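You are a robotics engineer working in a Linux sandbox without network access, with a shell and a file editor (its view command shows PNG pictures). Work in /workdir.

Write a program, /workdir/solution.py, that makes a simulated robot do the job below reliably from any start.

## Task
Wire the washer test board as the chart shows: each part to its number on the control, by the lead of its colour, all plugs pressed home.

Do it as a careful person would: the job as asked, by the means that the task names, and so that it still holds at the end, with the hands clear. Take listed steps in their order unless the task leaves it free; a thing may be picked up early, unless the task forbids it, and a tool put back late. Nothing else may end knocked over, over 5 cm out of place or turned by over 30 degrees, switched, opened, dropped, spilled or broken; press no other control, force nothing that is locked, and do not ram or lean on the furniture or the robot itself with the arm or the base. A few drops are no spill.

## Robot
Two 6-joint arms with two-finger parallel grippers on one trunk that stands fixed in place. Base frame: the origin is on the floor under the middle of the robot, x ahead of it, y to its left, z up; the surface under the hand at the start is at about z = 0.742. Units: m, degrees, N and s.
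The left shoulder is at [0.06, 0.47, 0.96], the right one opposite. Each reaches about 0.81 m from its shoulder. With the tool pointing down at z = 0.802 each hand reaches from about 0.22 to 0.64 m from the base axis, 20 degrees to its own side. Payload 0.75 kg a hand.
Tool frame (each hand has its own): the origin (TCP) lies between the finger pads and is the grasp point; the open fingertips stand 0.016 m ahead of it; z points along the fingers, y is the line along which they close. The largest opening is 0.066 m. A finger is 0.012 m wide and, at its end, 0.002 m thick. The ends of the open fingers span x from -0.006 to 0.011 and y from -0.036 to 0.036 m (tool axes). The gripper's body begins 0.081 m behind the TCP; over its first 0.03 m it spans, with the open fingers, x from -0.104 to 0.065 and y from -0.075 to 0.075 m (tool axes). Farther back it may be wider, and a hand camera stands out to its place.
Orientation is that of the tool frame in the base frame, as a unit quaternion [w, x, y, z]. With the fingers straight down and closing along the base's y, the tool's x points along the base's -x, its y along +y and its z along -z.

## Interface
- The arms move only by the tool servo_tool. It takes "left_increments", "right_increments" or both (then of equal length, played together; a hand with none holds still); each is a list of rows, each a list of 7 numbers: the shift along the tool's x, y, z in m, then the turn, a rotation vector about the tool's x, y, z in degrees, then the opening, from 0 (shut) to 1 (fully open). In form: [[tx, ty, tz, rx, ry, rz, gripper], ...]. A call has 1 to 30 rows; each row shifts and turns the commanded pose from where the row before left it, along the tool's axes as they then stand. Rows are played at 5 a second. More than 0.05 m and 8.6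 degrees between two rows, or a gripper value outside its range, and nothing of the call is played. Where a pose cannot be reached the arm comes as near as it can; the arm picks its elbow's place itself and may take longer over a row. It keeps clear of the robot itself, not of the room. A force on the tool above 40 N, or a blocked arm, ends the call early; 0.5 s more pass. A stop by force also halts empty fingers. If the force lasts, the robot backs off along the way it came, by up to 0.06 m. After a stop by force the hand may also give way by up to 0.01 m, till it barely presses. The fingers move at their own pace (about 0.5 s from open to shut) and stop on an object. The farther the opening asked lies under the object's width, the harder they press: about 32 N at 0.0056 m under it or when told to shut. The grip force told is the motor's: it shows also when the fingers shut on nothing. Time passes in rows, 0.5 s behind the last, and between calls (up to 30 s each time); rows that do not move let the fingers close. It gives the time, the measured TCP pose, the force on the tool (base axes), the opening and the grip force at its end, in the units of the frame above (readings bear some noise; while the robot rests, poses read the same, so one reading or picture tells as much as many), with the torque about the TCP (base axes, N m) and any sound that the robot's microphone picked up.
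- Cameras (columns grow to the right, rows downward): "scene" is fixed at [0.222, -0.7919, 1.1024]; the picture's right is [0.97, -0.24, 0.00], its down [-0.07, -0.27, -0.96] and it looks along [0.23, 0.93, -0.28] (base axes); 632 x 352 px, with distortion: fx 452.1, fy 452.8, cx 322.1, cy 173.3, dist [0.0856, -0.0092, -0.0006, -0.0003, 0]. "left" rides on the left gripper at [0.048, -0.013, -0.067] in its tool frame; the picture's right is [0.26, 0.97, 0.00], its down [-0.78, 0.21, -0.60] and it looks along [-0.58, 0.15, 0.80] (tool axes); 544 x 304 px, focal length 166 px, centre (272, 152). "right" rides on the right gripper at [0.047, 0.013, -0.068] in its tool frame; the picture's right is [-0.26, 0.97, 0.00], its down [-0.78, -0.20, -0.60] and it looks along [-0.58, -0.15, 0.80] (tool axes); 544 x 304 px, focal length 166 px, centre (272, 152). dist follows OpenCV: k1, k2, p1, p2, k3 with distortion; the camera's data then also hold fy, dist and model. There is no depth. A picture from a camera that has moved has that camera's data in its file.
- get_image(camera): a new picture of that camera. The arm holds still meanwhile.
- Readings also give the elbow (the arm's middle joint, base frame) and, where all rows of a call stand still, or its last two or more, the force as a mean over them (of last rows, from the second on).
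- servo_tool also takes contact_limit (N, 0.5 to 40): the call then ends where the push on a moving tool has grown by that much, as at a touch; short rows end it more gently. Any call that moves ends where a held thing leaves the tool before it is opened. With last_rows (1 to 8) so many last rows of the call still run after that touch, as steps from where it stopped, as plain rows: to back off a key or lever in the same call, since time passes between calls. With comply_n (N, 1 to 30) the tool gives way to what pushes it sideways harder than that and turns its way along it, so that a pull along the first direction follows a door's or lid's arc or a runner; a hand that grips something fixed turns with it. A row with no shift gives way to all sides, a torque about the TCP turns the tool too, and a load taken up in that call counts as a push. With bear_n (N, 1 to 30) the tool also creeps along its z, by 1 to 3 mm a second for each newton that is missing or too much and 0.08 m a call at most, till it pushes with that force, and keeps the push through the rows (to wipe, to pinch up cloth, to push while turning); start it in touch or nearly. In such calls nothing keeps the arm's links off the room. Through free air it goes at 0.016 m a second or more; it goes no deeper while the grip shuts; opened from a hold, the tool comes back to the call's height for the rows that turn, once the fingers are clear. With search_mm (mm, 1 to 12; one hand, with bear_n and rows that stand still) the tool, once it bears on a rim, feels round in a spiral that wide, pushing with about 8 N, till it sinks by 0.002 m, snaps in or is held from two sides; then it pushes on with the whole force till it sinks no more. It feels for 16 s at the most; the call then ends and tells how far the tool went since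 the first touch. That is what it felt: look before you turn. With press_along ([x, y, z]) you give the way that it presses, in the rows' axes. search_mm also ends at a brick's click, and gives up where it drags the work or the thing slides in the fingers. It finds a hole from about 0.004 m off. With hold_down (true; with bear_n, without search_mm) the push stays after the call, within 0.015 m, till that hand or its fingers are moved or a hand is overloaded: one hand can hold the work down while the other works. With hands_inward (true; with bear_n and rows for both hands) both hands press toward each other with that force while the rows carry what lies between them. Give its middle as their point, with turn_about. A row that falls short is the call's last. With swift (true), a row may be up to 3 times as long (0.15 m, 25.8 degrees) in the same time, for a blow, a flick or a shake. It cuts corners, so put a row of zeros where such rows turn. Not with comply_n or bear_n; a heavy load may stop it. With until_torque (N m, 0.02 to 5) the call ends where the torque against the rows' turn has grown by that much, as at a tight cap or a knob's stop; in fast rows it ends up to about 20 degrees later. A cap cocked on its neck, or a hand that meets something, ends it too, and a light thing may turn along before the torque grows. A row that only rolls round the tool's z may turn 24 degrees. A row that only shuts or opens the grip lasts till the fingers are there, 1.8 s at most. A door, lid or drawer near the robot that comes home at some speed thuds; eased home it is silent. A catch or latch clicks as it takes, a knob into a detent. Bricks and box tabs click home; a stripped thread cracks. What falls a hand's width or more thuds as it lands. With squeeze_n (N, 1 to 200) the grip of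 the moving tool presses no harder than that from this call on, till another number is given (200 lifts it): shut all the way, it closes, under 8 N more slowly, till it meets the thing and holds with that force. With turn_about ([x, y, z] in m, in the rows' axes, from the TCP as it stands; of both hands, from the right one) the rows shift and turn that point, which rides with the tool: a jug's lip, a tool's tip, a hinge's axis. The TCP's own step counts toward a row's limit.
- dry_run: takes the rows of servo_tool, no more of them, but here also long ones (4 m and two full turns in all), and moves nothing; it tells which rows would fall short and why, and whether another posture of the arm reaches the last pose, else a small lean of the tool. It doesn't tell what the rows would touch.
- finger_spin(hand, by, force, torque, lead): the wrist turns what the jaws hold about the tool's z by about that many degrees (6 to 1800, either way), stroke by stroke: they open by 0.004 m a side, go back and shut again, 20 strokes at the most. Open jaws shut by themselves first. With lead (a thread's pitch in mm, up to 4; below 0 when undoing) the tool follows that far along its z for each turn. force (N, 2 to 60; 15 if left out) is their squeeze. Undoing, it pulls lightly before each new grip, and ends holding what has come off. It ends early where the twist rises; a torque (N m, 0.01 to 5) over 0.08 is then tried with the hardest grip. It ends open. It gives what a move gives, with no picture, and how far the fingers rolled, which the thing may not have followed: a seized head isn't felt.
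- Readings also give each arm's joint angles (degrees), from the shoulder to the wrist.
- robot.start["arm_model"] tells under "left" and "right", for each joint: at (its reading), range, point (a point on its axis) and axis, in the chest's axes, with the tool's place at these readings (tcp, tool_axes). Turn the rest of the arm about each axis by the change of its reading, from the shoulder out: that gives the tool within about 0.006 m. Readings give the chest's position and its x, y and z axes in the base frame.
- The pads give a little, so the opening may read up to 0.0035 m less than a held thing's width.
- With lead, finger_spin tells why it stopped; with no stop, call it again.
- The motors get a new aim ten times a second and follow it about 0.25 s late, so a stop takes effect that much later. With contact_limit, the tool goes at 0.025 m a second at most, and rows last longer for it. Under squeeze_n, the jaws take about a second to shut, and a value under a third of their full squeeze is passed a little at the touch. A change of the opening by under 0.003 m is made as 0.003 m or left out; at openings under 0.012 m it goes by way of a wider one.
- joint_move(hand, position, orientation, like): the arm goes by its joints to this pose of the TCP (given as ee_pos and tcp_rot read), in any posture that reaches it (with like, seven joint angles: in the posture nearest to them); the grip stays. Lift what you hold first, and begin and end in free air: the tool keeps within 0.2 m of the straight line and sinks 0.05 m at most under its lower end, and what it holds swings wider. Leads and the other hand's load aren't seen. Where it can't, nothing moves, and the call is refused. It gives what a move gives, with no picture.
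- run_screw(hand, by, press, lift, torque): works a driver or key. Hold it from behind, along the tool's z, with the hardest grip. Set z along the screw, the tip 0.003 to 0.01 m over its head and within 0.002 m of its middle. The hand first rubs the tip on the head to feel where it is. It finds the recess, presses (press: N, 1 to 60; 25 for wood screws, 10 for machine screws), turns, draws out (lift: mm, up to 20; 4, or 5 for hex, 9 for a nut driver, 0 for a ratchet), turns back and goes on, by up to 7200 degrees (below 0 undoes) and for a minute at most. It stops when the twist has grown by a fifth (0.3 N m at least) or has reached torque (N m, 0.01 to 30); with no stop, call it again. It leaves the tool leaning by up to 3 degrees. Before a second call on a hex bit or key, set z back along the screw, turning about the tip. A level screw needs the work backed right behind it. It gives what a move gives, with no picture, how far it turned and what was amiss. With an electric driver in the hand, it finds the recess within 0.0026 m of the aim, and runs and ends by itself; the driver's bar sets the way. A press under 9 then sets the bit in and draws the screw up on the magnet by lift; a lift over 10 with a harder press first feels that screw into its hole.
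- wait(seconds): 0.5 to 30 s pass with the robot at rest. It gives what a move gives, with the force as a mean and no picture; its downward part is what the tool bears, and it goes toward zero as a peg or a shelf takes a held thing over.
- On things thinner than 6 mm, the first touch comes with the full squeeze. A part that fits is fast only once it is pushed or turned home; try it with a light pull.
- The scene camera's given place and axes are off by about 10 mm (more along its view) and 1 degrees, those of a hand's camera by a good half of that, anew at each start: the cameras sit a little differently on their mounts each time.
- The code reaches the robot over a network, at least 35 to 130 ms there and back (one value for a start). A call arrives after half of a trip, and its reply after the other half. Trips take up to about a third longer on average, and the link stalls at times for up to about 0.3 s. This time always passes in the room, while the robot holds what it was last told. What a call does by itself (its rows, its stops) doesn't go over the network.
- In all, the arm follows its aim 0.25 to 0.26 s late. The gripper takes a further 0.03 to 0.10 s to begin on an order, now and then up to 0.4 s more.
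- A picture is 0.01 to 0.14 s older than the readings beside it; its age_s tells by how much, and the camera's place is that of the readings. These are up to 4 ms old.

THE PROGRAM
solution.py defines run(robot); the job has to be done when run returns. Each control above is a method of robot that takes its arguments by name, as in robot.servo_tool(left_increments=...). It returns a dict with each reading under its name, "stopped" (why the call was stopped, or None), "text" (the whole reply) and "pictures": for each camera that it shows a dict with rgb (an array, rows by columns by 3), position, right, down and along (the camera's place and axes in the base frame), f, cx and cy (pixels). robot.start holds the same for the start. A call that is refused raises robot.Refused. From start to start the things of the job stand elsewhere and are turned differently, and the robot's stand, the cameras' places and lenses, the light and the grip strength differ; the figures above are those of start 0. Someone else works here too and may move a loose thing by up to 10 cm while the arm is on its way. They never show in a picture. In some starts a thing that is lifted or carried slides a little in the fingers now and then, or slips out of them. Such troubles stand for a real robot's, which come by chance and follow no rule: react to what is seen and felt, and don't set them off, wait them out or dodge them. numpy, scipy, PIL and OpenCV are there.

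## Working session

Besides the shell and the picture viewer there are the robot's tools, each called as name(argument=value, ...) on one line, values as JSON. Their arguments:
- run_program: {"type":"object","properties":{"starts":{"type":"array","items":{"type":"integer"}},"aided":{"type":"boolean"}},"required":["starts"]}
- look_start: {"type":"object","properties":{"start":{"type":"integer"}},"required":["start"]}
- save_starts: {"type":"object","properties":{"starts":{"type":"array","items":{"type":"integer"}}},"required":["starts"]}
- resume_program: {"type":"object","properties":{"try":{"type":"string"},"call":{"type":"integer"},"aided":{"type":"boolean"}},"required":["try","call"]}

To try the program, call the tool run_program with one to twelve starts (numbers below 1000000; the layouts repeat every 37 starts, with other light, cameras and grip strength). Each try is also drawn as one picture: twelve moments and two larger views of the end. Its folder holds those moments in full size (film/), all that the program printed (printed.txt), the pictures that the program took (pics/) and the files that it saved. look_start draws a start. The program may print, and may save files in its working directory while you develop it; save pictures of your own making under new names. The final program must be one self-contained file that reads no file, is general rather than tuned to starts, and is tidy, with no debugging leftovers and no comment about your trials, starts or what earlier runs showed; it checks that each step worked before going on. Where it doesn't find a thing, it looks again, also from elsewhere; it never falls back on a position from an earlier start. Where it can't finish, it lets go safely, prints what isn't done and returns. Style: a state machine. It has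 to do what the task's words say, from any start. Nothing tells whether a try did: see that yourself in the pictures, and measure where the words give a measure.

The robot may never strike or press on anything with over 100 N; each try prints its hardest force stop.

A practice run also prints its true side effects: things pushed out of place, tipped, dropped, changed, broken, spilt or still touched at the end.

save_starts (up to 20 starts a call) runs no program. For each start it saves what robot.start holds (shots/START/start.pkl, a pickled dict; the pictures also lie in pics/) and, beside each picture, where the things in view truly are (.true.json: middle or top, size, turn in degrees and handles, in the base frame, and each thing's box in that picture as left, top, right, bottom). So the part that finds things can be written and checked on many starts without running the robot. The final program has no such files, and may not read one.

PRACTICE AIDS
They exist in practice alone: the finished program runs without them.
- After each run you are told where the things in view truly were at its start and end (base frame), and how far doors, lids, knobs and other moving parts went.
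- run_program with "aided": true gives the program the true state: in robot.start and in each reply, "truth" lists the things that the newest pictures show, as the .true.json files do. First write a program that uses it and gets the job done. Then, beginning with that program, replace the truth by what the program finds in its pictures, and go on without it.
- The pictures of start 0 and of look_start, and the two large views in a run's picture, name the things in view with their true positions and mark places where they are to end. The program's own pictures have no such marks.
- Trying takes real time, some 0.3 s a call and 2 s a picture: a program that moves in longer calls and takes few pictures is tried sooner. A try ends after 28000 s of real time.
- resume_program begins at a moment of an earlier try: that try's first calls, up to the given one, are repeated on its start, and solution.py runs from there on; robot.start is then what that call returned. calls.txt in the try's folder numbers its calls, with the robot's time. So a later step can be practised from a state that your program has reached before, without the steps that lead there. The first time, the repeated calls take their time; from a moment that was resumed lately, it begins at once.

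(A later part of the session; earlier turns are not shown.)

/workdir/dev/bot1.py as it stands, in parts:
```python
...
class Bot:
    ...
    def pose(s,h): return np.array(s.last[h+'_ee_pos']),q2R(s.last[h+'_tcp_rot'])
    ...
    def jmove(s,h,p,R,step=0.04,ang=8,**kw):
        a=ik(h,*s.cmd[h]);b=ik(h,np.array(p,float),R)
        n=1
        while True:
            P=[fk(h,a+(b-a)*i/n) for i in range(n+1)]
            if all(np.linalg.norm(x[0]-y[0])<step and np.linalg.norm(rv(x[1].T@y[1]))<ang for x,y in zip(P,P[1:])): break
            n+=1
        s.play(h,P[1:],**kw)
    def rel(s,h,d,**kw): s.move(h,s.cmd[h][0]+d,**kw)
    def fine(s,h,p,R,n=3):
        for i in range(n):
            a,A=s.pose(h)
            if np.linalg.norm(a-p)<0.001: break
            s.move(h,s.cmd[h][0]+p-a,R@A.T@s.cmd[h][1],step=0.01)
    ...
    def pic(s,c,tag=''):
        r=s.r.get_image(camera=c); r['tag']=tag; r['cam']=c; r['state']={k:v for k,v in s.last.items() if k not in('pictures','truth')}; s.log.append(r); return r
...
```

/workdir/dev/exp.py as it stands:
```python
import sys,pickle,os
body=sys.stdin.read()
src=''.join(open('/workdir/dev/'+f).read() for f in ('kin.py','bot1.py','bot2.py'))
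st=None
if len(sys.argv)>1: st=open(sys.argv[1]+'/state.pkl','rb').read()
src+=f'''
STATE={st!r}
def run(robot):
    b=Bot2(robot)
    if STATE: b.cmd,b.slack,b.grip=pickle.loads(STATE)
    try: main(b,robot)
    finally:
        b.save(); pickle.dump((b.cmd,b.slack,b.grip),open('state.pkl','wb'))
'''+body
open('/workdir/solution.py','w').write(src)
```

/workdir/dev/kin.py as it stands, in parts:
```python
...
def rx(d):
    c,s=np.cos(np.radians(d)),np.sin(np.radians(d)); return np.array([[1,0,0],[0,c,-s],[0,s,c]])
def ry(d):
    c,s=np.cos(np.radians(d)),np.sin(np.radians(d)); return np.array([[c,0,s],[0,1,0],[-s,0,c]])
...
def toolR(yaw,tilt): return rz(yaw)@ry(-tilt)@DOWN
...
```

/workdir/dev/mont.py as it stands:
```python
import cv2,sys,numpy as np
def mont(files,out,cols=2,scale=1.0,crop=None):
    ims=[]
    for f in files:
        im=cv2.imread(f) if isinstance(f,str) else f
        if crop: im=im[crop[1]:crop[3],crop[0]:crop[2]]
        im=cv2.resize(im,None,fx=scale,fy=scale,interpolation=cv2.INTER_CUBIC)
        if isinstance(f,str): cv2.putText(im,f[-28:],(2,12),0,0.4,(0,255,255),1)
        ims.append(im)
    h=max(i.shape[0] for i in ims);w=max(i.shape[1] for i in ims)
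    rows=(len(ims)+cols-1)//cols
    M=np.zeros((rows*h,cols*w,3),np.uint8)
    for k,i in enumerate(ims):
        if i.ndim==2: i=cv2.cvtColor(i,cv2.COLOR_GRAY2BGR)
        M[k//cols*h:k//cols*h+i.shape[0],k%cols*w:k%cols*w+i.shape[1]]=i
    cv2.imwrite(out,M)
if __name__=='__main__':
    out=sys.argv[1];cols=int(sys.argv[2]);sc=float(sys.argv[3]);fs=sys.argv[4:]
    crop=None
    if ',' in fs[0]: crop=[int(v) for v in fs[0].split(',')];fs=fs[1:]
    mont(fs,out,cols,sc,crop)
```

resume_program(try="012_start0", call=22, aided=true)

```text
start 0: the program ran to its end; ended at 55 s after 20 calls; force stops 0; side effects: red lead b is still touched; red lead is still touched; picture: runs/013_start0/film.png
truly, at the start (base frame, m): yellow lead middle [0.561, 0.438, 0.744]; yellow plug middle [0.516, 0.343, 0.748], turned 168.0 degrees; yellow plug middle [0.563, 0.333, 0.748], turned 168.0 degrees; red lead middle [0.433, -0.283, 0.744]; red plug middle [0.358, -0.209, 0.748], turned 32.0 degrees; red plug middle [0.398, -0.184, 0.748], turned 32.0 degrees; blue lead middle [0.28, 0.435, 0.744]; blue plug middle [0.279, 0.329, 0.748], turned -167.0 degrees; blue plug middle [0.326, 0.34, 0.748], turned -167.0 degrees; green lead middle [0.638, -0.256, 0.744]; green plug middle [0.548, -0.2, 0.748], turned 45.0 degrees; green plug middle [0.582, -0.166, 0.748], turned 45.0 degrees; black lead middle [0.385, 0.461, 0.744]; black plug middle [0.363, 0.357, 0.748], turned -179.0 degrees; black plug middle [0.411, 0.358, 0.748], turned -179.0 degrees
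truly, at the end (base frame, m): yellow lead middle [0.561, 0.438, 0.744]; yellow plug middle [0.516, 0.343, 0.748], turned 168.0 degrees; red lead middle [0.353, 0.286, 0.846]; red plug middle [0.42, 0.316, 0.754], turned -65.0 degrees; red plug middle [0.388, 0.214, 0.819], turned -84.0 degrees; blue lead middle [0.28, 0.435, 0.744]; blue plug middle [0.279, 0.329, 0.748], turned -167.0 degrees; blue plug middle [0.326, 0.34, 0.748], turned -167.0 degrees; green lead middle [0.638, -0.256, 0.744]; green plug middle [0.548, -0.2, 0.748], turned 45.0 degrees; green plug middle [0.582, -0.166, 0.748], turned 45.0 degrees; black lead middle [0.385, 0.461, 0.744]; black plug middle [0.363, 0.357, 0.748], turned -179.0 degrees; black plug middle [0.411, 0.358, 0.748], turned -179.0 degrees; wiring chart middle [0.737, 0.121, 0.874], turned -78.0 degrees
l t 24.9 at [ 0.3967 -0.0352  0.9709] err [ 1.7 -0.2  1.9] [ 0.3 -0.4 -0.4] F [1.8, -1.2, 1.2] gap 0.04 q [ 50.  33.  66.  23.  54. -43.] 
l t 25.7 at [ 0.3975 -0.0436  0.9649] err [ 2.3  3.4 -3.5] [ 1.1  0.3 -0.1] F [-6.7, 6.7, -0.7] gap 0.04 q [ 51.  34.  64.  23.  53. -42.] 
l t 26.4 at [ 0.3954 -0.0456  0.9631] err [  4.9   0.6 -12.3] [1.5 0.6 0.5] F [5.8, -6.4, 0.0] gap 0.04 q [ 51.  34.  64.  23.  53. -42.] 
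l t 27.2 at [ 0.3948 -0.0448  0.9619] err [  3.6   0.2 -14.8] [1.6 0.6 0.6] F [6.9, -7.9, -0.1] gap 0.04 q [ 51.  34.  65.  23.  53. -42.] 
l t 28.0 at [ 0.3934 -0.0461  0.9643] err [ -0.3   1.  -16.6] [1.9 0.9 0.1] F [-0.9, 0.5, -2.3] gap 0.04 q [ 51.  34.  64.  23.  53. -43.] 
l t 29.2 at [ 0.3933 -0.0464  0.965 ] err [ -0.4   0.7 -15.9] [ 1.7  1.  -0.1] F [-2.2, 1.8, 0.1] gap 0.0169 q [ 51.  34.  64.  24.  53. -43.] 
   truth [{'centre': [0.4, -0.12, 0.762], 'yaw': 179.0, 'tilt': 27, 'foot_top_z': [0.739, 0.785]}, {'centre': [0.392, -0.047, 0.949], 'yaw': -172.0, 'tilt': 2, 'foot_top_z': [0.928, 0.97]}]
r t 35.1 at [ 0.3986 -0.0593  1.0019] err [-1.4  0.7  1.9] [ 0.1 -0.4 -0.1] F [0.3, 0.6, 2.6] gap 0.0178 q [  32.   25.  108.  113.   67. -138.] 
r t 36.1 at [ 0.3785 -0.0752  1.0035] err [-21.5  24.8   3.5] [ 0.5 -0.1  3.5] F [3.1, 16.4, 1.9] gap 0.0189 q [  31.   23.  112.  110.   72. -138.] 
r t 46.1 at [ 0.344  -0.1018  0.9659] err [ 4.  -1.8 -4.1] [-0.8 -0.2 -0.6] F [2.3, 4.2, -3.2] gap 0.0268 q [  58.    3.  134. -153.   29.  160.] 
r t 50.3 at [ 0.3388 -0.2989  0.9698] err [-1.2  1.1 -0.2] [ 0.1  0.1 -0. ] F [3.7, 2.3, -0.7] gap 0.0268 q [ 20. -25. 147.  61.  22. -76.] 
l t 53.5 at [0.3828 0.209  0.9952] err [ 2.8 -1.  -4.8] [0.4 0.3 0.2] F [4.7, -4.2, 0.3] gap 0.0167 q [ 52.   0. 109. -36.  56.  74.] 
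l t 55.1 at [0.3825 0.2144 0.8324] err [ 2.5 -2.6  2.4] [-0.3 -0.3 -0.2] F [-0.1, -1.9, 2.2] gap 0.0167 q [ 52.  18. 123. -61.  33. 108.] 
   truth [{'centre': [0.419, 0.316, 0.754], 'yaw': -66.0, 'tilt': 72, 'foot_top_z': [0.739, 0.769]}, {'centre': [0.388, 0.214, 0.819], 'yaw': -83.0, 'tilt': 3, 'foot_top_z': [0.798, 0.84]}]
```

```bash
cd /workdir && python3 dev/mont.py view/a.png 3 1.05 $(ls runs/013_start0/pics/*.png | tail -n 7) $(ls runs/013_start0/film/* | sed -n '2,6p'); cat runs/013_start0/calls.txt; python3 -c "
import pickle
L,M=pickle.load(open('runs/013_start0/log.pkl','rb'))
print(M[6][4]['text'])"
```

```text
1 2.2 s servo_tool
2 2.2 s get_image
3 3.8 s servo_tool
4 3.9 s get_image
5 6.6 s servo_tool
6 7.4 s servo_tool
7 8.2 s servo_tool
8 8.9 s servo_tool
9 9.7 s servo_tool
10 9.8 s get_image
11 10.9 s servo_tool
12 11.0 s get_image
13 13.2 s servo_tool
14 13.2 s get_image
15 19.2 s servo_tool
16 19.3 s get_image
17 19.3 s get_image
18 22.7 s servo_tool
19 22.8 s get_image
20 23.8 s servo_tool
21 23.8 s get_image
22 23.9 s get_image
23 24.9 s servo_tool
24 25.7 s servo_tool
25 26.4 s servo_tool
26 27.2 s servo_tool
27 28.0 s servo_tool
28 28.0 s get_image
29 29.2 s servo_tool
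30 29.3 s get_image
31 29.4 s get_image
32 35.1 s servo_tool
33 36.1 s servo_tool
34 36.2 s get_image
35 42.8 s servo_tool
36 46.1 s servo_tool
37 46.2 s get_image
38 50.3 s servo_tool
39 53.5 s servo_tool
40 55.1 s servo_tool
41 55.1 s get_image
42 55.2 s get_image
time: 35.1
left_ee_pos: [0.3935, -0.0456, 0.9649]
left_tcp_rot: [0.222, 0.642, 0.704, -0.205]
left_contact_force: [-1.6, 1.8, -0.3]
left_mean force: [-1.76, 1.32, -0.1]
left_ft_torque: [-0.02, 0.0, -0.01]
left_finger_gap: 0.0176
left_gripper_force: 31.7
left_joint angles: [51.1, 34.4, 0.0, 64.3, 23.6, 53.4, -43.2]
left_elbow: [0.197, 0.3001, 1.1739]
right_ee_pos: [0.3986, -0.0593, 1.0019]
right_tcp_rot: [0.502, -0.501, 0.498, 0.498]
right_contact_force: [0.3, 0.6, 2.6]
right_mean force: [-0.5, 0.49, 2.62]
right_ft_torque: [-0.01, -0.03, 0.04]
right_finger_gap: 0.0178
right_gripper_force: 0.0
right_joint angles: [32.0, 24.9, 0.0, 108.3, 113.2, 67.3, -138.4]
right_elbow: [0.2129, -0.375, 1.2069]
right joints allow a turn about the tool's z of: [310.0, -30.0]
chest position: [0.0, -0.0, 0.96]
chest axes: [[1.0, 0.0, 0.0], [0.0, 1.0, 0.0], [0.0, 0.0, 1.0]]
```

View /workdir/view/a.png

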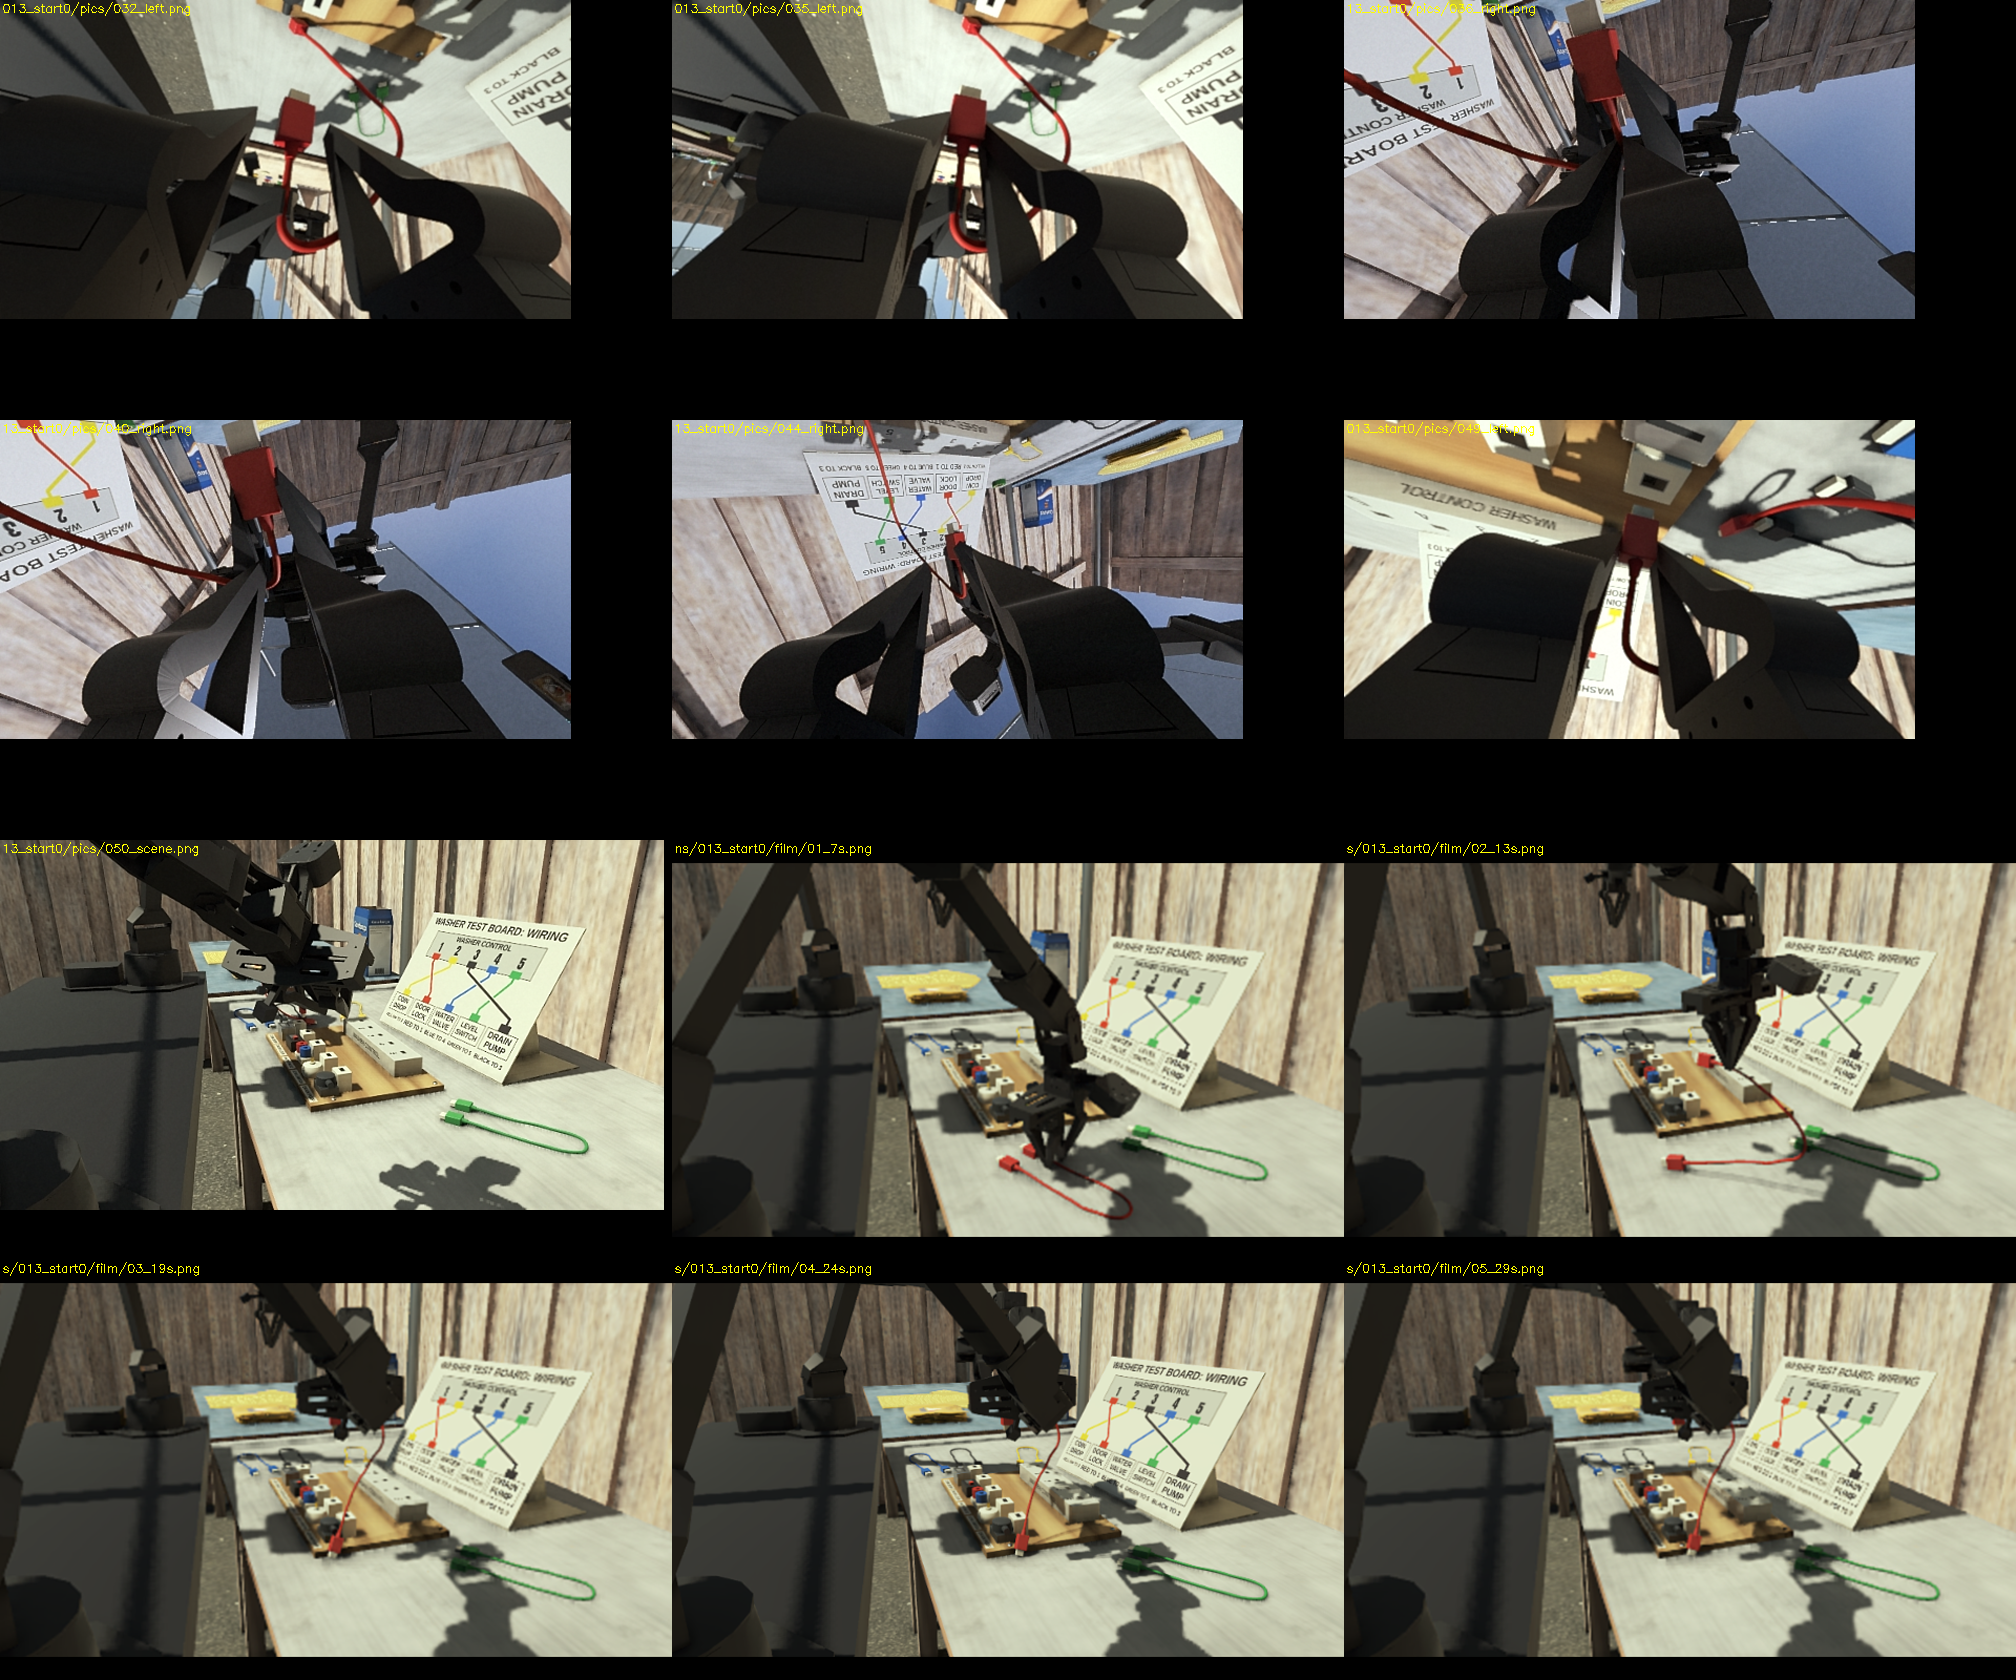

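```bash
cd /workdir && python3 dev/exp.py runs/013_start0 <<'EOF'
def main(b,robot):
    h='left';name='red plug';b.quiet=True
    S=np.array([.381,.217,.7872]);R=toolR(3,35)
    def tip(tag=''):
        T=[t for t in b.pic(h)['truth'] if t['name']==name]
        t=min(T,key=lambda t:np.linalg.norm(np.array(t['centre'])-S))
        d=np.array(t['centre'])-[0,0,.0205]-S
        print(tag,(d*1000).round(1),t['yaw'],t['tilt'],'tcp',((b.pose(h)[0]-S)*1000).round(1),'F',b.last[h+'_contact_force'],b.last['time']);return d
    for off in [(3,0),(-3,0),(0,3),(2,-3)]:
        print(off)
        d=tip()
        b.fine(h,b.pose(h)[0]-d+[off[0]/1000,off[1]/1000,.003],R);tip('hover')
        p0=b.pose(h)[0];c0=b.cmd[h]
        b.last=robot.servo_tool(left_increments=[[0]*7]*3,bear_n=25,search_mm=5,press_along=[float(v) for v in c0[1].T@[0,0,-1]])
        print(b.last['stopped'],b.last['text'].split('\n')[-3:]);tip('end')
        b.last=robot.servo_tool(left_increments=[[*map(float,c0[1].T@[0,0,-.001]),0,0,0,0]]*10,contact_limit=.5)
        print(b.last['stopped']);tip('touch')
        b.cmd[h]=b.pose(h)
        for i in range(6):
            b.rel(h,[0,0,.012],step=.006)
            if tip('pull')[2]>.003: break
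EOF
```

```text
(no output)
```

resume_program(try="013_start0", call=42, aided=true)

```text
start 0: the program ran to its end; ended at 130 s after 56 calls; force stops 0; side effects: red lead b is still touched; red lead is still touched; picture: runs/014_start0/film.png
truly, at the start (base frame, m): yellow lead middle [0.561, 0.438, 0.744]; yellow plug middle [0.516, 0.343, 0.748], turned 168.0 degrees; yellow plug middle [0.563, 0.333, 0.748], turned 168.0 degrees; red lead middle [0.433, -0.283, 0.744]; red plug middle [0.358, -0.209, 0.748], turned 32.0 degrees; red plug middle [0.398, -0.184, 0.748], turned 32.0 degrees; blue lead middle [0.28, 0.435, 0.744]; blue plug middle [0.279, 0.329, 0.748], turned -167.0 degrees; blue plug middle [0.326, 0.34, 0.748], turned -167.0 degrees; green lead middle [0.638, -0.256, 0.744]; green plug middle [0.548, -0.2, 0.748], turned 45.0 degrees; green plug middle [0.582, -0.166, 0.748], turned 45.0 degrees; black lead middle [0.385, 0.461, 0.744]; black plug middle [0.363, 0.357, 0.748], turned -179.0 degrees; black plug middle [0.411, 0.358, 0.748], turned -179.0 degrees
truly, at the end (base frame, m): yellow lead middle [0.561, 0.438, 0.744]; yellow plug middle [0.516, 0.343, 0.748], turned 168.0 degrees; red lead middle [0.358, 0.268, 0.81]; red plug middle [0.46, 0.318, 0.751], turned -37.0 degrees; red plug middle [0.378, 0.205, 0.812], turned -71.0 degrees; blue lead middle [0.28, 0.435, 0.744]; blue plug middle [0.279, 0.329, 0.748], turned -167.0 degrees; blue plug middle [0.326, 0.34, 0.748], turned -167.0 degrees; green lead middle [0.638, -0.256, 0.744]; green plug middle [0.548, -0.2, 0.748], turned 45.0 degrees; green plug middle [0.582, -0.166, 0.748], turned 45.0 degrees; black lead middle [0.385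, 0.461, 0.744]; black plug middle [0.363, 0.357, 0.748], turned -179.0 degrees; black plug middle [0.411, 0.358, 0.748], turned -179.0 degrees; wiring chart middle [0.737, 0.121, 0.874], turned -78.0 degrees
left hand): it sank and bears again, or is held from two sides; the commanded pose is now the measured one ['chest axes: [[1.0, 0.0, 0.0002], [0.0, 1.0, 0.0], [-0.0002, 0.0, 1.0]]', 'heard: snap', 'stopped in row 3 (left hand): it sank and bears again, or is held from two sides; the commanded pose is now the measured one']
end [-2.  -2.  -8.7] -85.0 0 tcp [-9.8 -1.  31.9] F [-1.3, -0.4, 4.5] 83.5
stopped in row 2 (left hand): the force on the tool changed by as much as was asked; the commanded pose now lies on the row's line, as far along as the tool got
touch [-2.  -2.  -8.7] -85.0 0 tcp [-9.8 -1.  31.9] F [-2.7, 0.5, 3.7] 84.5
pull [-3.  -2.  -7.7] -85.0 3 tcp [-11.6  -0.6  32.8] F [8.7, -5.9, -15.9] 85.7
pull [-3.  -1.  -7.7] -85.0 6 tcp [-12.8   0.3  35.1] F [14.4, -12.1, -28.2] 87.0
pull [-2.  -1.  -6.7] -85.0 4 tcp [-14.9   1.   51. ] F [3.9, -5.0, -15.5] 88.2
   >> ['heard: pop']
pull [ 2.   1.  15.3] -77.0 8 tcp [-12.5   0.8  70.8] F [-0.4, 0.5, -4.5] 89.5
(0, 3)
 [ 2.   1.  15.3] -77.0 8 tcp [-12.5   0.8  70.8] F [-0.4, 0.5, -4.5] 89.5
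hover [-1.   3.   3.3] -77.0 7 tcp [-15.3   2.7  58.1] F [-1.0, 2.6, -0.6] 92.7
None ['the left tool went since the first touch: [0.0049, 0.0094, -0.0004]', 'chest position: [-0.0002, -0.0, 0.9603]', 'chest axes: [[1.0, 0.0, 0.0002], [0.0, 1.0, 0.0001], [-0.0002, -0.0001, 1.0]]']
end [7.  4.  1.3] -75.0 16 tcp [-7.7  9.7 54.9] F [-3.2, 3.5, 12.2] 104.1
stopped in row 3 (left hand): the force on the tool changed by as much as was asked; the commanded pose now lies on the row's line, as far along as the tool got
touch [9.  8.  1.3] -71.0 10 tcp [-7.   9.  55.5] F [0.9, -0.8, -0.3] 105.3
pull [ 6.  12.   5.3] -70.0 9 tcp [-9.6 12.3 60. ] F [0.9, 0.4, -3.7] 106.5
(2, -3)
 [ 6.  12.   5.3] -70.0 9 tcp [-9.6 12.3 60. ] F [0.9, 0.4, -3.7] 106.5
hover [ 0.  -3.   2.3] -70.0 7 tcp [-14.   -3.   57.3] F [-0.6, -0.5, -1.5] 109.7
None ['the left tool went since the first touch: [-0.0014, -0.0077, -0.0009]', 'chest position: [-0.0001, 0.0001, 0.9603]', 'chest axes: [[1.0, 0.0, 0.0001], [0.0, 1.0, 0.0], [-0.0001, 0.0, 1.0]]']
end [  3.  -11.    0.3] -65.0 12 tcp [-11.9 -14.2  54.7] F [-2.6, 4.2, 8.7] 127.4
stopped in row 3 (left hand): the force on the tool changed by as much as was asked; the commanded pose now lies on the row's line, as far along as the tool got
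touch [  3.  -11.    0.3] -65.0 14 tcp [-13.1 -14.4  54.4] F [-0.9, -0.2, 2.6] 128.6
pull [ -3.  -12.    4.3] -71.0 7 tcp [-17.3 -12.1  59.4] F [1.2, -1.2, -4.2] 129.8
```

```bash
cd /workdir && cut -c1-420 runs/014_start0/printed.txt | head -40
```

```text
(3, 0)
 [ 7.  -3.  11.3] -84.0 3 tcp [ 1.5 -2.6 44.6] F [-0.2, -0.9, 1.8] 55.2
hover [2.  0.  1.3] -86.0 2 tcp [-3.6  0.4 35.1] F [2.0, -2.6, -0.3] 58.4
stopped in row 3 (left hand): it sank and bears again, or is held from two sides; the commanded pose is now the measured one ['chest axes: [[1.0, 0.0, 0.0002], [0.0, 1.0, 0.0], [-0.0002, 0.0, 1.0]]', 'heard: snap', 'stopped in row 3 (left hand): it sank and bears again, or is held from two sides; the commanded pose is now the measured one']
end [-1.  -2.  -8.7] -85.0 3 tcp [-6.3 -0.4 23.5] F [-3.1, 0.7, 2.9] 71.0
stopped in row 2 (left hand): the force on the tool changed by as much as was asked; the commanded pose now lies on the row's line, as far along as the tool got
touch [-1.  -2.  -8.7] -85.0 3 tcp [-6.3 -0.4 23.5] F [-1.9, 0.2, 1.3] 72.0
pull [-2.  -1.  -7.7] -86.0 1 tcp [-7.9 -0.1 25. ] F [9.2, -8.2, -17.1] 73.3
pull [-3.  -1.  -6.7] -85.0 5 tcp [-10.3   0.1  27.6] F [16.1, -13.8, -31.5] 74.5
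   >> ['heard: pop']
pull [ 0.  -1.  13.3] -85.0 6 tcp [-9.2 -0.7 54.1] F [-0.1, -1.2, -3.3] 75.7
(-3, 0)
 [ 0.  -1.  13.3] -85.0 6 tcp [-9.2 -0.7 54.1] F [-0.1, -1.2, -3.3] 75.7
hover [-4.   0.   2.3] -85.0 4 tcp [-12.3   0.7  43.4] F [-0.4, 2.4, -0.2] 77.4
stopped in row 3 (left hand): it sank and bears again, or is held from two sides; the commanded pose is now the measured one ['chest axes: [[1.0, 0.0, 0.0002], [0.0, 1.0, 0.0], [-0.0002, 0.0, 1.0]]', 'heard: snap', 'stopped in row 3 (left hand): it sank and bears again, or is held from two sides; the commanded pose is now the measured one']
end [-2.  -2.  -8.7] -85.0 0 tcp [-9.8 -1.  31.9] F [-1.3, -0.4, 4.5] 83.5
stopped in row 2 (left hand): the force on the tool changed by as much as was asked; the commanded pose now lies on the row's line, as far along as the tool got
touch [-2.  -2.  -8.7] -85.0 0 tcp [-9.8 -1.  31.9] F [-2.7, 0.5, 3.7] 84.5
pull [-3.  -2.  -7.7] -85.0 3 tcp [-11.6  -0.6  32.8] F [8.7, -5.9, -15.9] 85.7
pull [-3.  -1.  -7.7] -85.0 6 tcp [-12.8   0.3  35.1] F [14.4, -12.1, -28.2] 87.0
pull [-2.  -1.  -6.7] -85.0 4 tcp [-14.9   1.   51. ] F [3.9, -5.0, -15.5] 88.2
   >> ['heard: pop']
pull [ 2.   1.  15.3] -77.0 8 tcp [-12.5   0.8  70.8] F [-0.4, 0.5, -4.5] 89.5
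(0, 3)
 [ 2.   1.  15.3] -77.0 8 tcp [-12.5   0.8  70.8] F [-0.4, 0.5, -4.5] 89.5
hover [-1.   3.   3.3] -77.0 7 tcp [-15.3   2.7  58.1] F [-1.0, 2.6, -0.6] 92.7
None ['the left tool went since the first touch: [0.0049, 0.0094, -0.0004]', 'chest position: [-0.0002, -0.0, 0.9603]', 'chest axes: [[1.0, 0.0, 0.0002], [0.0, 1.0, 0.0001], [-0.0002, -0.0001, 1.0]]']
end [7.  4.  1.3] -75.0 16 tcp [-7.7  9.7 54.9] F [-3.2, 3.5, 12.2] 104.1
stopped in row 3 (left hand): the force on the tool changed by as much as was asked; the commanded pose now lies on the row's line, as far along as the tool got
touch [9.  8.  1.3] -71.0 10 tcp [-7.   9.  55.5] F [0.9, -0.8, -0.3] 105.3
pull [ 6.  12.   5.3] -70.0 9 tcp [-9.6 12.3 60. ] F [0.9, 0.4, -3.7] 106.5
(2, -3)
 [ 6.  12.   5.3] -70.0 9 tcp [-9.6 12.3 60. ] F [0.9, 0.4, -3.7] 106.5
hover [ 0.  -3.   2.3] -70.0 7 tcp [-14.   -3.   57.3] F [-0.6, -0.5, -1.5] 109.7
None ['the left tool went since the first touch: [-0.0014, -0.0077, -0.0009]', 'chest position: [-0.0001, 0.0001, 0.9603]', 'chest axes: [[1.0, 0.0, 0.0001], [0.0, 1.0, 0.0], [-0.0001, 0.0, 1.0]]']
end [  3.  -11.    0.3] -65.0 12 tcp [-11.9 -14.2  54.7] F [-2.6, 4.2, 8.7] 127.4
stopped in row 3 (left hand): the force on the tool changed by as much as was asked; the commanded pose now lies on the row's line, as far along as the tool got
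touch [  3.  -11.    0.3] -65.0 14 tcp [-13.1 -14.4  54.4] F [-0.9, -0.2, 2.6] 128.6
pull [ -3.  -12.    4.3] -71.0 7 tcp [-17.3 -12.1  59.4] F [1.2, -1.2, -4.2] 129.8
```

```bash
cd /workdir
python3 dev/exp.py runs/013_start0 <<'EOF'
def main(b,robot):
    h='left';name='red plug';b.quiet=True
    S=np.array([.3795,.2155,.7872])
    def tip(tag=''):
        T=[t for t in b.pic(h)['truth'] if t['name']==name]
        t=min(T,key=lambda t:np.linalg.norm(np.array(t['centre'])-S))
        d=np.array(t['centre'])-[0,0,.0205]-S
        if tag: print('  ',tag,(d*1000).round(1),t['yaw'],t['tilt'],'tcp',((b.pose(h)[0]-S)*1000).round(1),'F',b.last[h+'_contact_force'],b.last['time'])
        return d
    for off in [(0,3,0,0,0),(0,-4,0,0,0),(3,3,0,0,0),(-3,-3,0,0,0),(5,0,0,0,0),(1,1,8,0,0),(1,1,-8,0,0),(1,1,0,8,0),(1,1,0,-8,0),(1,1,0,0,8),(1,1,14,0,0),(1,1,0,14,0),(1,1,0,0,14)]:
        print(off);E=ry(-off[3])@rx(off[4]);R=E@toolR(3+off[2],35)
        b.jmove(h,S+[-.005,0,.048],R)
        d=tip()+E@[0,0,-.0205]+[0,0,.0205]
        b.fine(h,b.pose(h)[0]-d+[off[0]/1000,off[1]/1000,.003],R);tip('hover')
        p0=b.pose(h)[0];c0=b.cmd[h]
        b.last=robot.servo_tool(left_increments=[[0]*7]*3,bear_n=6,search_mm=6,press_along=[float(v) for v in c0[1].T@[0,0,-1]])
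        print('  ',(b.last['stopped'] or '')[29:60],[l[-45:] for l in b.last['text'].split('\n') if l.startswith(('the ','heard'))]);tip('end')
        if not b.last['stopped']:
            b.last=robot.servo_tool(left_increments=[[*map(float,c0[1].T@[0,0,-.001]),0,0,0,0]]*10,contact_limit=.5)
        b.cmd[h]=b.pose(h)
        b.rel(h,[0,0,.02],step=.006)
EOF
```

```text
(no output)
```

resume_program(try="013_start0", call=42, aided=true)

```text
start 0: the program ran to its end; ended at 345 s after 126 calls; force stops 0; side effects: red lead b is still touched; picture: runs/015_start0/film.png
truly, at the start (base frame, m): yellow lead middle [0.561, 0.438, 0.744]; yellow plug middle [0.516, 0.343, 0.748], turned 168.0 degrees; yellow plug middle [0.563, 0.333, 0.748], turned 168.0 degrees; red lead middle [0.433, -0.283, 0.744]; red plug middle [0.358, -0.209, 0.748], turned 32.0 degrees; red plug middle [0.398, -0.184, 0.748], turned 32.0 degrees; blue lead middle [0.28, 0.435, 0.744]; blue plug middle [0.279, 0.329, 0.748], turned -167.0 degrees; blue plug middle [0.326, 0.34, 0.748], turned -167.0 degrees; green lead middle [0.638, -0.256, 0.744]; green plug middle [0.548, -0.2, 0.748], turned 45.0 degrees; green plug middle [0.582, -0.166, 0.748], turned 45.0 degrees; black lead middle [0.385, 0.461, 0.744]; black plug middle [0.363, 0.357, 0.748], turned -179.0 degrees; black plug middle [0.411, 0.358, 0.748], turned -179.0 degrees
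truly, at the end (base frame, m): yellow lead middle [0.561, 0.438, 0.744]; yellow plug middle [0.516, 0.343, 0.748], turned 168.0 degrees; red lead middle [0.393, 0.27, 0.796]; red plug middle [0.487, 0.317, 0.751], turned 119.0 degrees; red plug middle [0.378, 0.221, 0.814], turned -85.0 degrees; blue lead middle [0.28, 0.435, 0.744]; blue plug middle [0.279, 0.329, 0.748], turned -167.0 degrees; blue plug middle [0.326, 0.34, 0.748], turned -167.0 degrees; green lead middle [0.638, -0.256, 0.744]; green plug middle [0.548, -0.2, 0.748], turned 45.0 degrees; green plug middle [0.582, -0.166, 0.748], turned 45.0 degrees; black lead middle [0.385, 0.461, 0.744]; black plug middle [0.363, 0.357, 0.748], turned -179.0 degrees; black plug middle [0.411, 0.358, 0.748], turned -179.0 degrees; wiring chart middle [0.737, 0.121, 0.874], turned -78.0 degrees
[-0.0005, -0.0021, -0.0045]']
   end [ 2.5 -0.5 -3.7] -85.0 8 tcp [-4.3  0.6 33.2] F [-1.3, -2.4, 3.6] 119.6
(-3, -3, 0, 0, 0)
   hover [-2.5 -2.5  2.3] -84.0 3 tcp [-9.2 -1.4 39.9] F [-0.9, 0.8, 1.4] 126.0
    ['nce the first touch: [0.0012, 0.001, -0.0052]']
   end [-0.5 -0.5 -3.7] -86.0 1 tcp [-7.   0.  32.3] F [-8.1, 3.2, 7.5] 143.5
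(5, 0, 0, 0, 0)
   hover [6.5 1.5 6.3] -85.0 5 tcp [-2.1  1.5 42.4] F [1.4, -1.8, -4.3] 149.9
    it sank and bears again, or is ['nce the first touch: [0.0095, 0.0024, -0.009]']
   end [18.5 -0.5 -7.7] -85.0 1 tcp [11.1  0.9 27.7] F [0.7, -0.3, 0.4] 162.2
(1, 1, 8, 0, 0)
   hover [1.5 0.5 3.3] -77.0 3 tcp [-5.2  0.9 38.9] F [-2.5, 3.7, 2.1] 165.3
    ['e the first touch: [-0.0038, 0.0017, -0.0012]']
   end [-1.5  0.5 -0.7] -81.0 3 tcp [-8.6  1.4 33.6] F [-3.5, -4.9, 12.3] 182.7
(1, 1, -8, 0, 0)
   hover [0.5 0.5 1.3] -94.0 1 tcp [-7.4  1.8 37.2] F [-1.2, 0.2, -0.7] 189.3
    ['ce the first touch: [-0.002, 0.0023, -0.0019]']
   end [ 0.5  0.5 -0.7] -93.0 4 tcp [-6.9  2.1 33.3] F [6.9, -3.1, 7.6] 206.9
(1, 1, 0, 8, 0)
   hover [-1.5  0.5  2.3] -86.0 3 tcp [-11.1   2.1  35.3] F [2.1, -3.3, -4.2] 212.8
    ['ce the first touch: [0.0031, 0.0027, -0.0034]']
   end [ 1.5  0.5 -1.7] -87.0 7 tcp [-6.9  2.5 29.4] F [5.0, -0.5, 3.6] 230.7
(1, 1, 0, -8, 0)
   hover [4.5 1.5 3.3] -85.0 24 tcp [ 1.6  0.8 36.7] F [-2.9, 2.0, -0.6] 235.9
    ['e the first touch: [0.0026, -0.0004, -0.0018]']
   end [ 9.5 -0.5 -3.7] -86.0 29 tcp [ 6.5 -0.4 29.6] F [1.3, 1.6, 4.4] 253.7
(1, 1, 0, 0, 8)
   hover [ 1.5 -0.5  2.3] -86.0 21 tcp [-4.  -2.  33.9] F [1.2, -2.0, 0.1] 260.1
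    ['e the first touch: [0.0071, -0.0001, -0.0044]']
   end [ 9.5 -1.5 -3.7] -88.0 30 tcp [ 5.2 -2.6 26.7] F [-2.1, -4.8, 4.5] 277.8
(1, 1, 14, 0, 0)
   hover [1.5 1.5 2.3] -73.0 29 tcp [-3.   1.7 33.2] F [-1.7, 3.7, 1.9] 283.0
    it sank and bears again, or is ['e the first touch: [-0.0111, 0.0001, -0.0083]']
   end [-9.5  1.5 -7.7] -70.0 44 tcp [-13.4   2.1  20.9] F [-0.6, 0.9, 1.7] 296.9
(1, 1, 0, 14, 0)
   hover [-3.5  0.5  2.3] -86.0 30 tcp [-9.8  3.4 29.7] F [0.6, -2.7, -1.3] 302.7
    it sank and bears again, or is [' the first touch: [-0.0025, -0.0041, -0.0079]']
   end [-4.5 -5.5 -6.7] -85.0 48 tcp [-11.3  -1.4  18.1] F [1.0, -1.2, 1.1] 319.2
(1, 1, 0, 0, 14)
   hover [ 1.5 -2.5  2.3] -85.0 63 tcp [-2.6 -2.6 27.9] F [-2.9, 4.2, 1.7] 324.9
    ['e the first touch: [-0.0027, 0.0061, -0.0013]']
   end [ 0.5  3.5 -7.7] -86.0 62 tcp [-4.   2.6 18. ] F [-3.1, 0.8, 9.5] 342.8
```

```bash
cd /workdir && cut -c1-200 runs/015_start0/printed.txt | head -34
```

```text
(0, 3, 0, 0, 0)
   hover [-0.5  2.5  2.3] -85.0 2 tcp [-5.1  3.4 35.9] F [-1.2, 1.4, -0.6] 58.4
    it sank and bears again, or is [' the first touch: [-0.0029, -0.0001, -0.0071]']
   end [-0.5  0.5 -6.7] -86.0 2 tcp [-6.8  1.7 26.3] F [-1.3, 0.0, 1.4] 75.1
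(0, -4, 0, 0, 0)
   hover [ 2.5 -3.5  0.3] -85.0 5 tcp [-6.3 -3.3 38.8] F [0.4, 0.2, 5.3] 80.5
    ['ce the first touch: [0.0006, 0.0043, -0.0039]']
   end [ 0.5  0.5 -2.7] -86.0 4 tcp [-5.8  1.1 35. ] F [-1.2, 1.3, 9.5] 97.7
(3, 3, 0, 0, 0)
   hover [2.5 2.5 2.3] -84.0 3 tcp [-3.8  2.8 40.4] F [-1.0, 1.4, 1.4] 102.2
    [' the first touch: [-0.0005, -0.0021, -0.0045]']
   end [ 2.5 -0.5 -3.7] -85.0 8 tcp [-4.3  0.6 33.2] F [-1.3, -2.4, 3.6] 119.6
(-3, -3, 0, 0, 0)
   hover [-2.5 -2.5  2.3] -84.0 3 tcp [-9.2 -1.4 39.9] F [-0.9, 0.8, 1.4] 126.0
    ['nce the first touch: [0.0012, 0.001, -0.0052]']
   end [-0.5 -0.5 -3.7] -86.0 1 tcp [-7.   0.  32.3] F [-8.1, 3.2, 7.5] 143.5
(5, 0, 0, 0, 0)
   hover [6.5 1.5 6.3] -85.0 5 tcp [-2.1  1.5 42.4] F [1.4, -1.8, -4.3] 149.9
    it sank and bears again, or is ['nce the first touch: [0.0095, 0.0024, -0.009]']
   end [18.5 -0.5 -7.7] -85.0 1 tcp [11.1  0.9 27.7] F [0.7, -0.3, 0.4] 162.2
(1, 1, 8, 0, 0)
   hover [1.5 0.5 3.3] -77.0 3 tcp [-5.2  0.9 38.9] F [-2.5, 3.7, 2.1] 165.3
    ['e the first touch: [-0.0038, 0.0017, -0.0012]']
   end [-1.5  0.5 -0.7] -81.0 3 tcp [-8.6  1.4 33.6] F [-3.5, -4.9, 12.3] 182.7
(1, 1, -8, 0, 0)
   hover [0.5 0.5 1.3] -94.0 1 tcp [-7.4  1.8 37.2] F [-1.2, 0.2, -0.7] 189.3
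    ['ce the first touch: [-0.002, 0.0023, -0.0019]']
   end [ 0.5  0.5 -0.7] -93.0 4 tcp [-6.9  2.1 33.3] F [6.9, -3.1, 7.6] 206.9
(1, 1, 0, 8, 0)
   hover [-1.5  0.5  2.3] -86.0 3 tcp [-11.1   2.1  35.3] F [2.1, -3.3, -4.2] 212.8
    ['ce the first touch: [0.0031, 0.0027, -0.0034]']
   end [ 1.5  0.5 -1.7] -87.0 7 tcp [-6.9  2.5 29.4] F [5.0, -0.5, 3.6] 230.7
(1, 1, 0, -8, 0)
   hover [4.5 1.5 3.3] -85.0 24 tcp [ 1.6  0.8 36.7] F [-2.9, 2.0, -0.6] 235.9
```

```bash
cd /workdir && cat dev/grid.py; cat > /tmp/t.py <<'EOF'
import cv2,numpy as np
def g(f,s=3):
    im=cv2.imread(f).astype(np.float32)/255
    im=(im**0.5*255).astype(np.uint8)[80:]
    im=cv2.resize(im,None,fx=s,fy=s,interpolation=cv2.INTER_CUBIC)
    for x in range(0,544,20):
        cv2.putText(im,str(x),(int((x+.5)*s)-10,10),0,.35,(0,0,255),1)
        for y in range(80,304,20): cv2.circle(im,(int((x+.5)*s),int((y-80+.5)*s)),1,(0,255,255),-1)
    for y in range(80,304,20): cv2.putText(im,str(y),(0,int((y-80+.5)*s)),0,.35,(0,0,255),1)
    return im
cv2.imwrite('view/a.png',np.vstack([g('runs/011_start0/pics/%s_left.png'%n) for n in ('003','008')]))
cv2.imwrite('view/b.png',np.vstack([g('runs/011_start0/pics/%s_left.png'%n) for n in ('005','010')]))
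EOF
python3 /tmp/t.py
```

```text
import cv2,sys,numpy as np
def grid(f,sc,crop=None,step=20):
    im=cv2.imread(f) if isinstance(f,str) else f
    x0,y0,x1,y1=crop or (0,0,im.shape[1],im.shape[0])
    im=cv2.resize(im[y0:y1,x0:x1],None,fx=sc,fy=sc,interpolation=cv2.INTER_CUBIC)
    return im
if __name__=='__main__':
    cv2.imwrite(sys.argv[1],np.vstack([grid(f,3,(0,0,544,250)) for f in sys.argv[2:]]))
```

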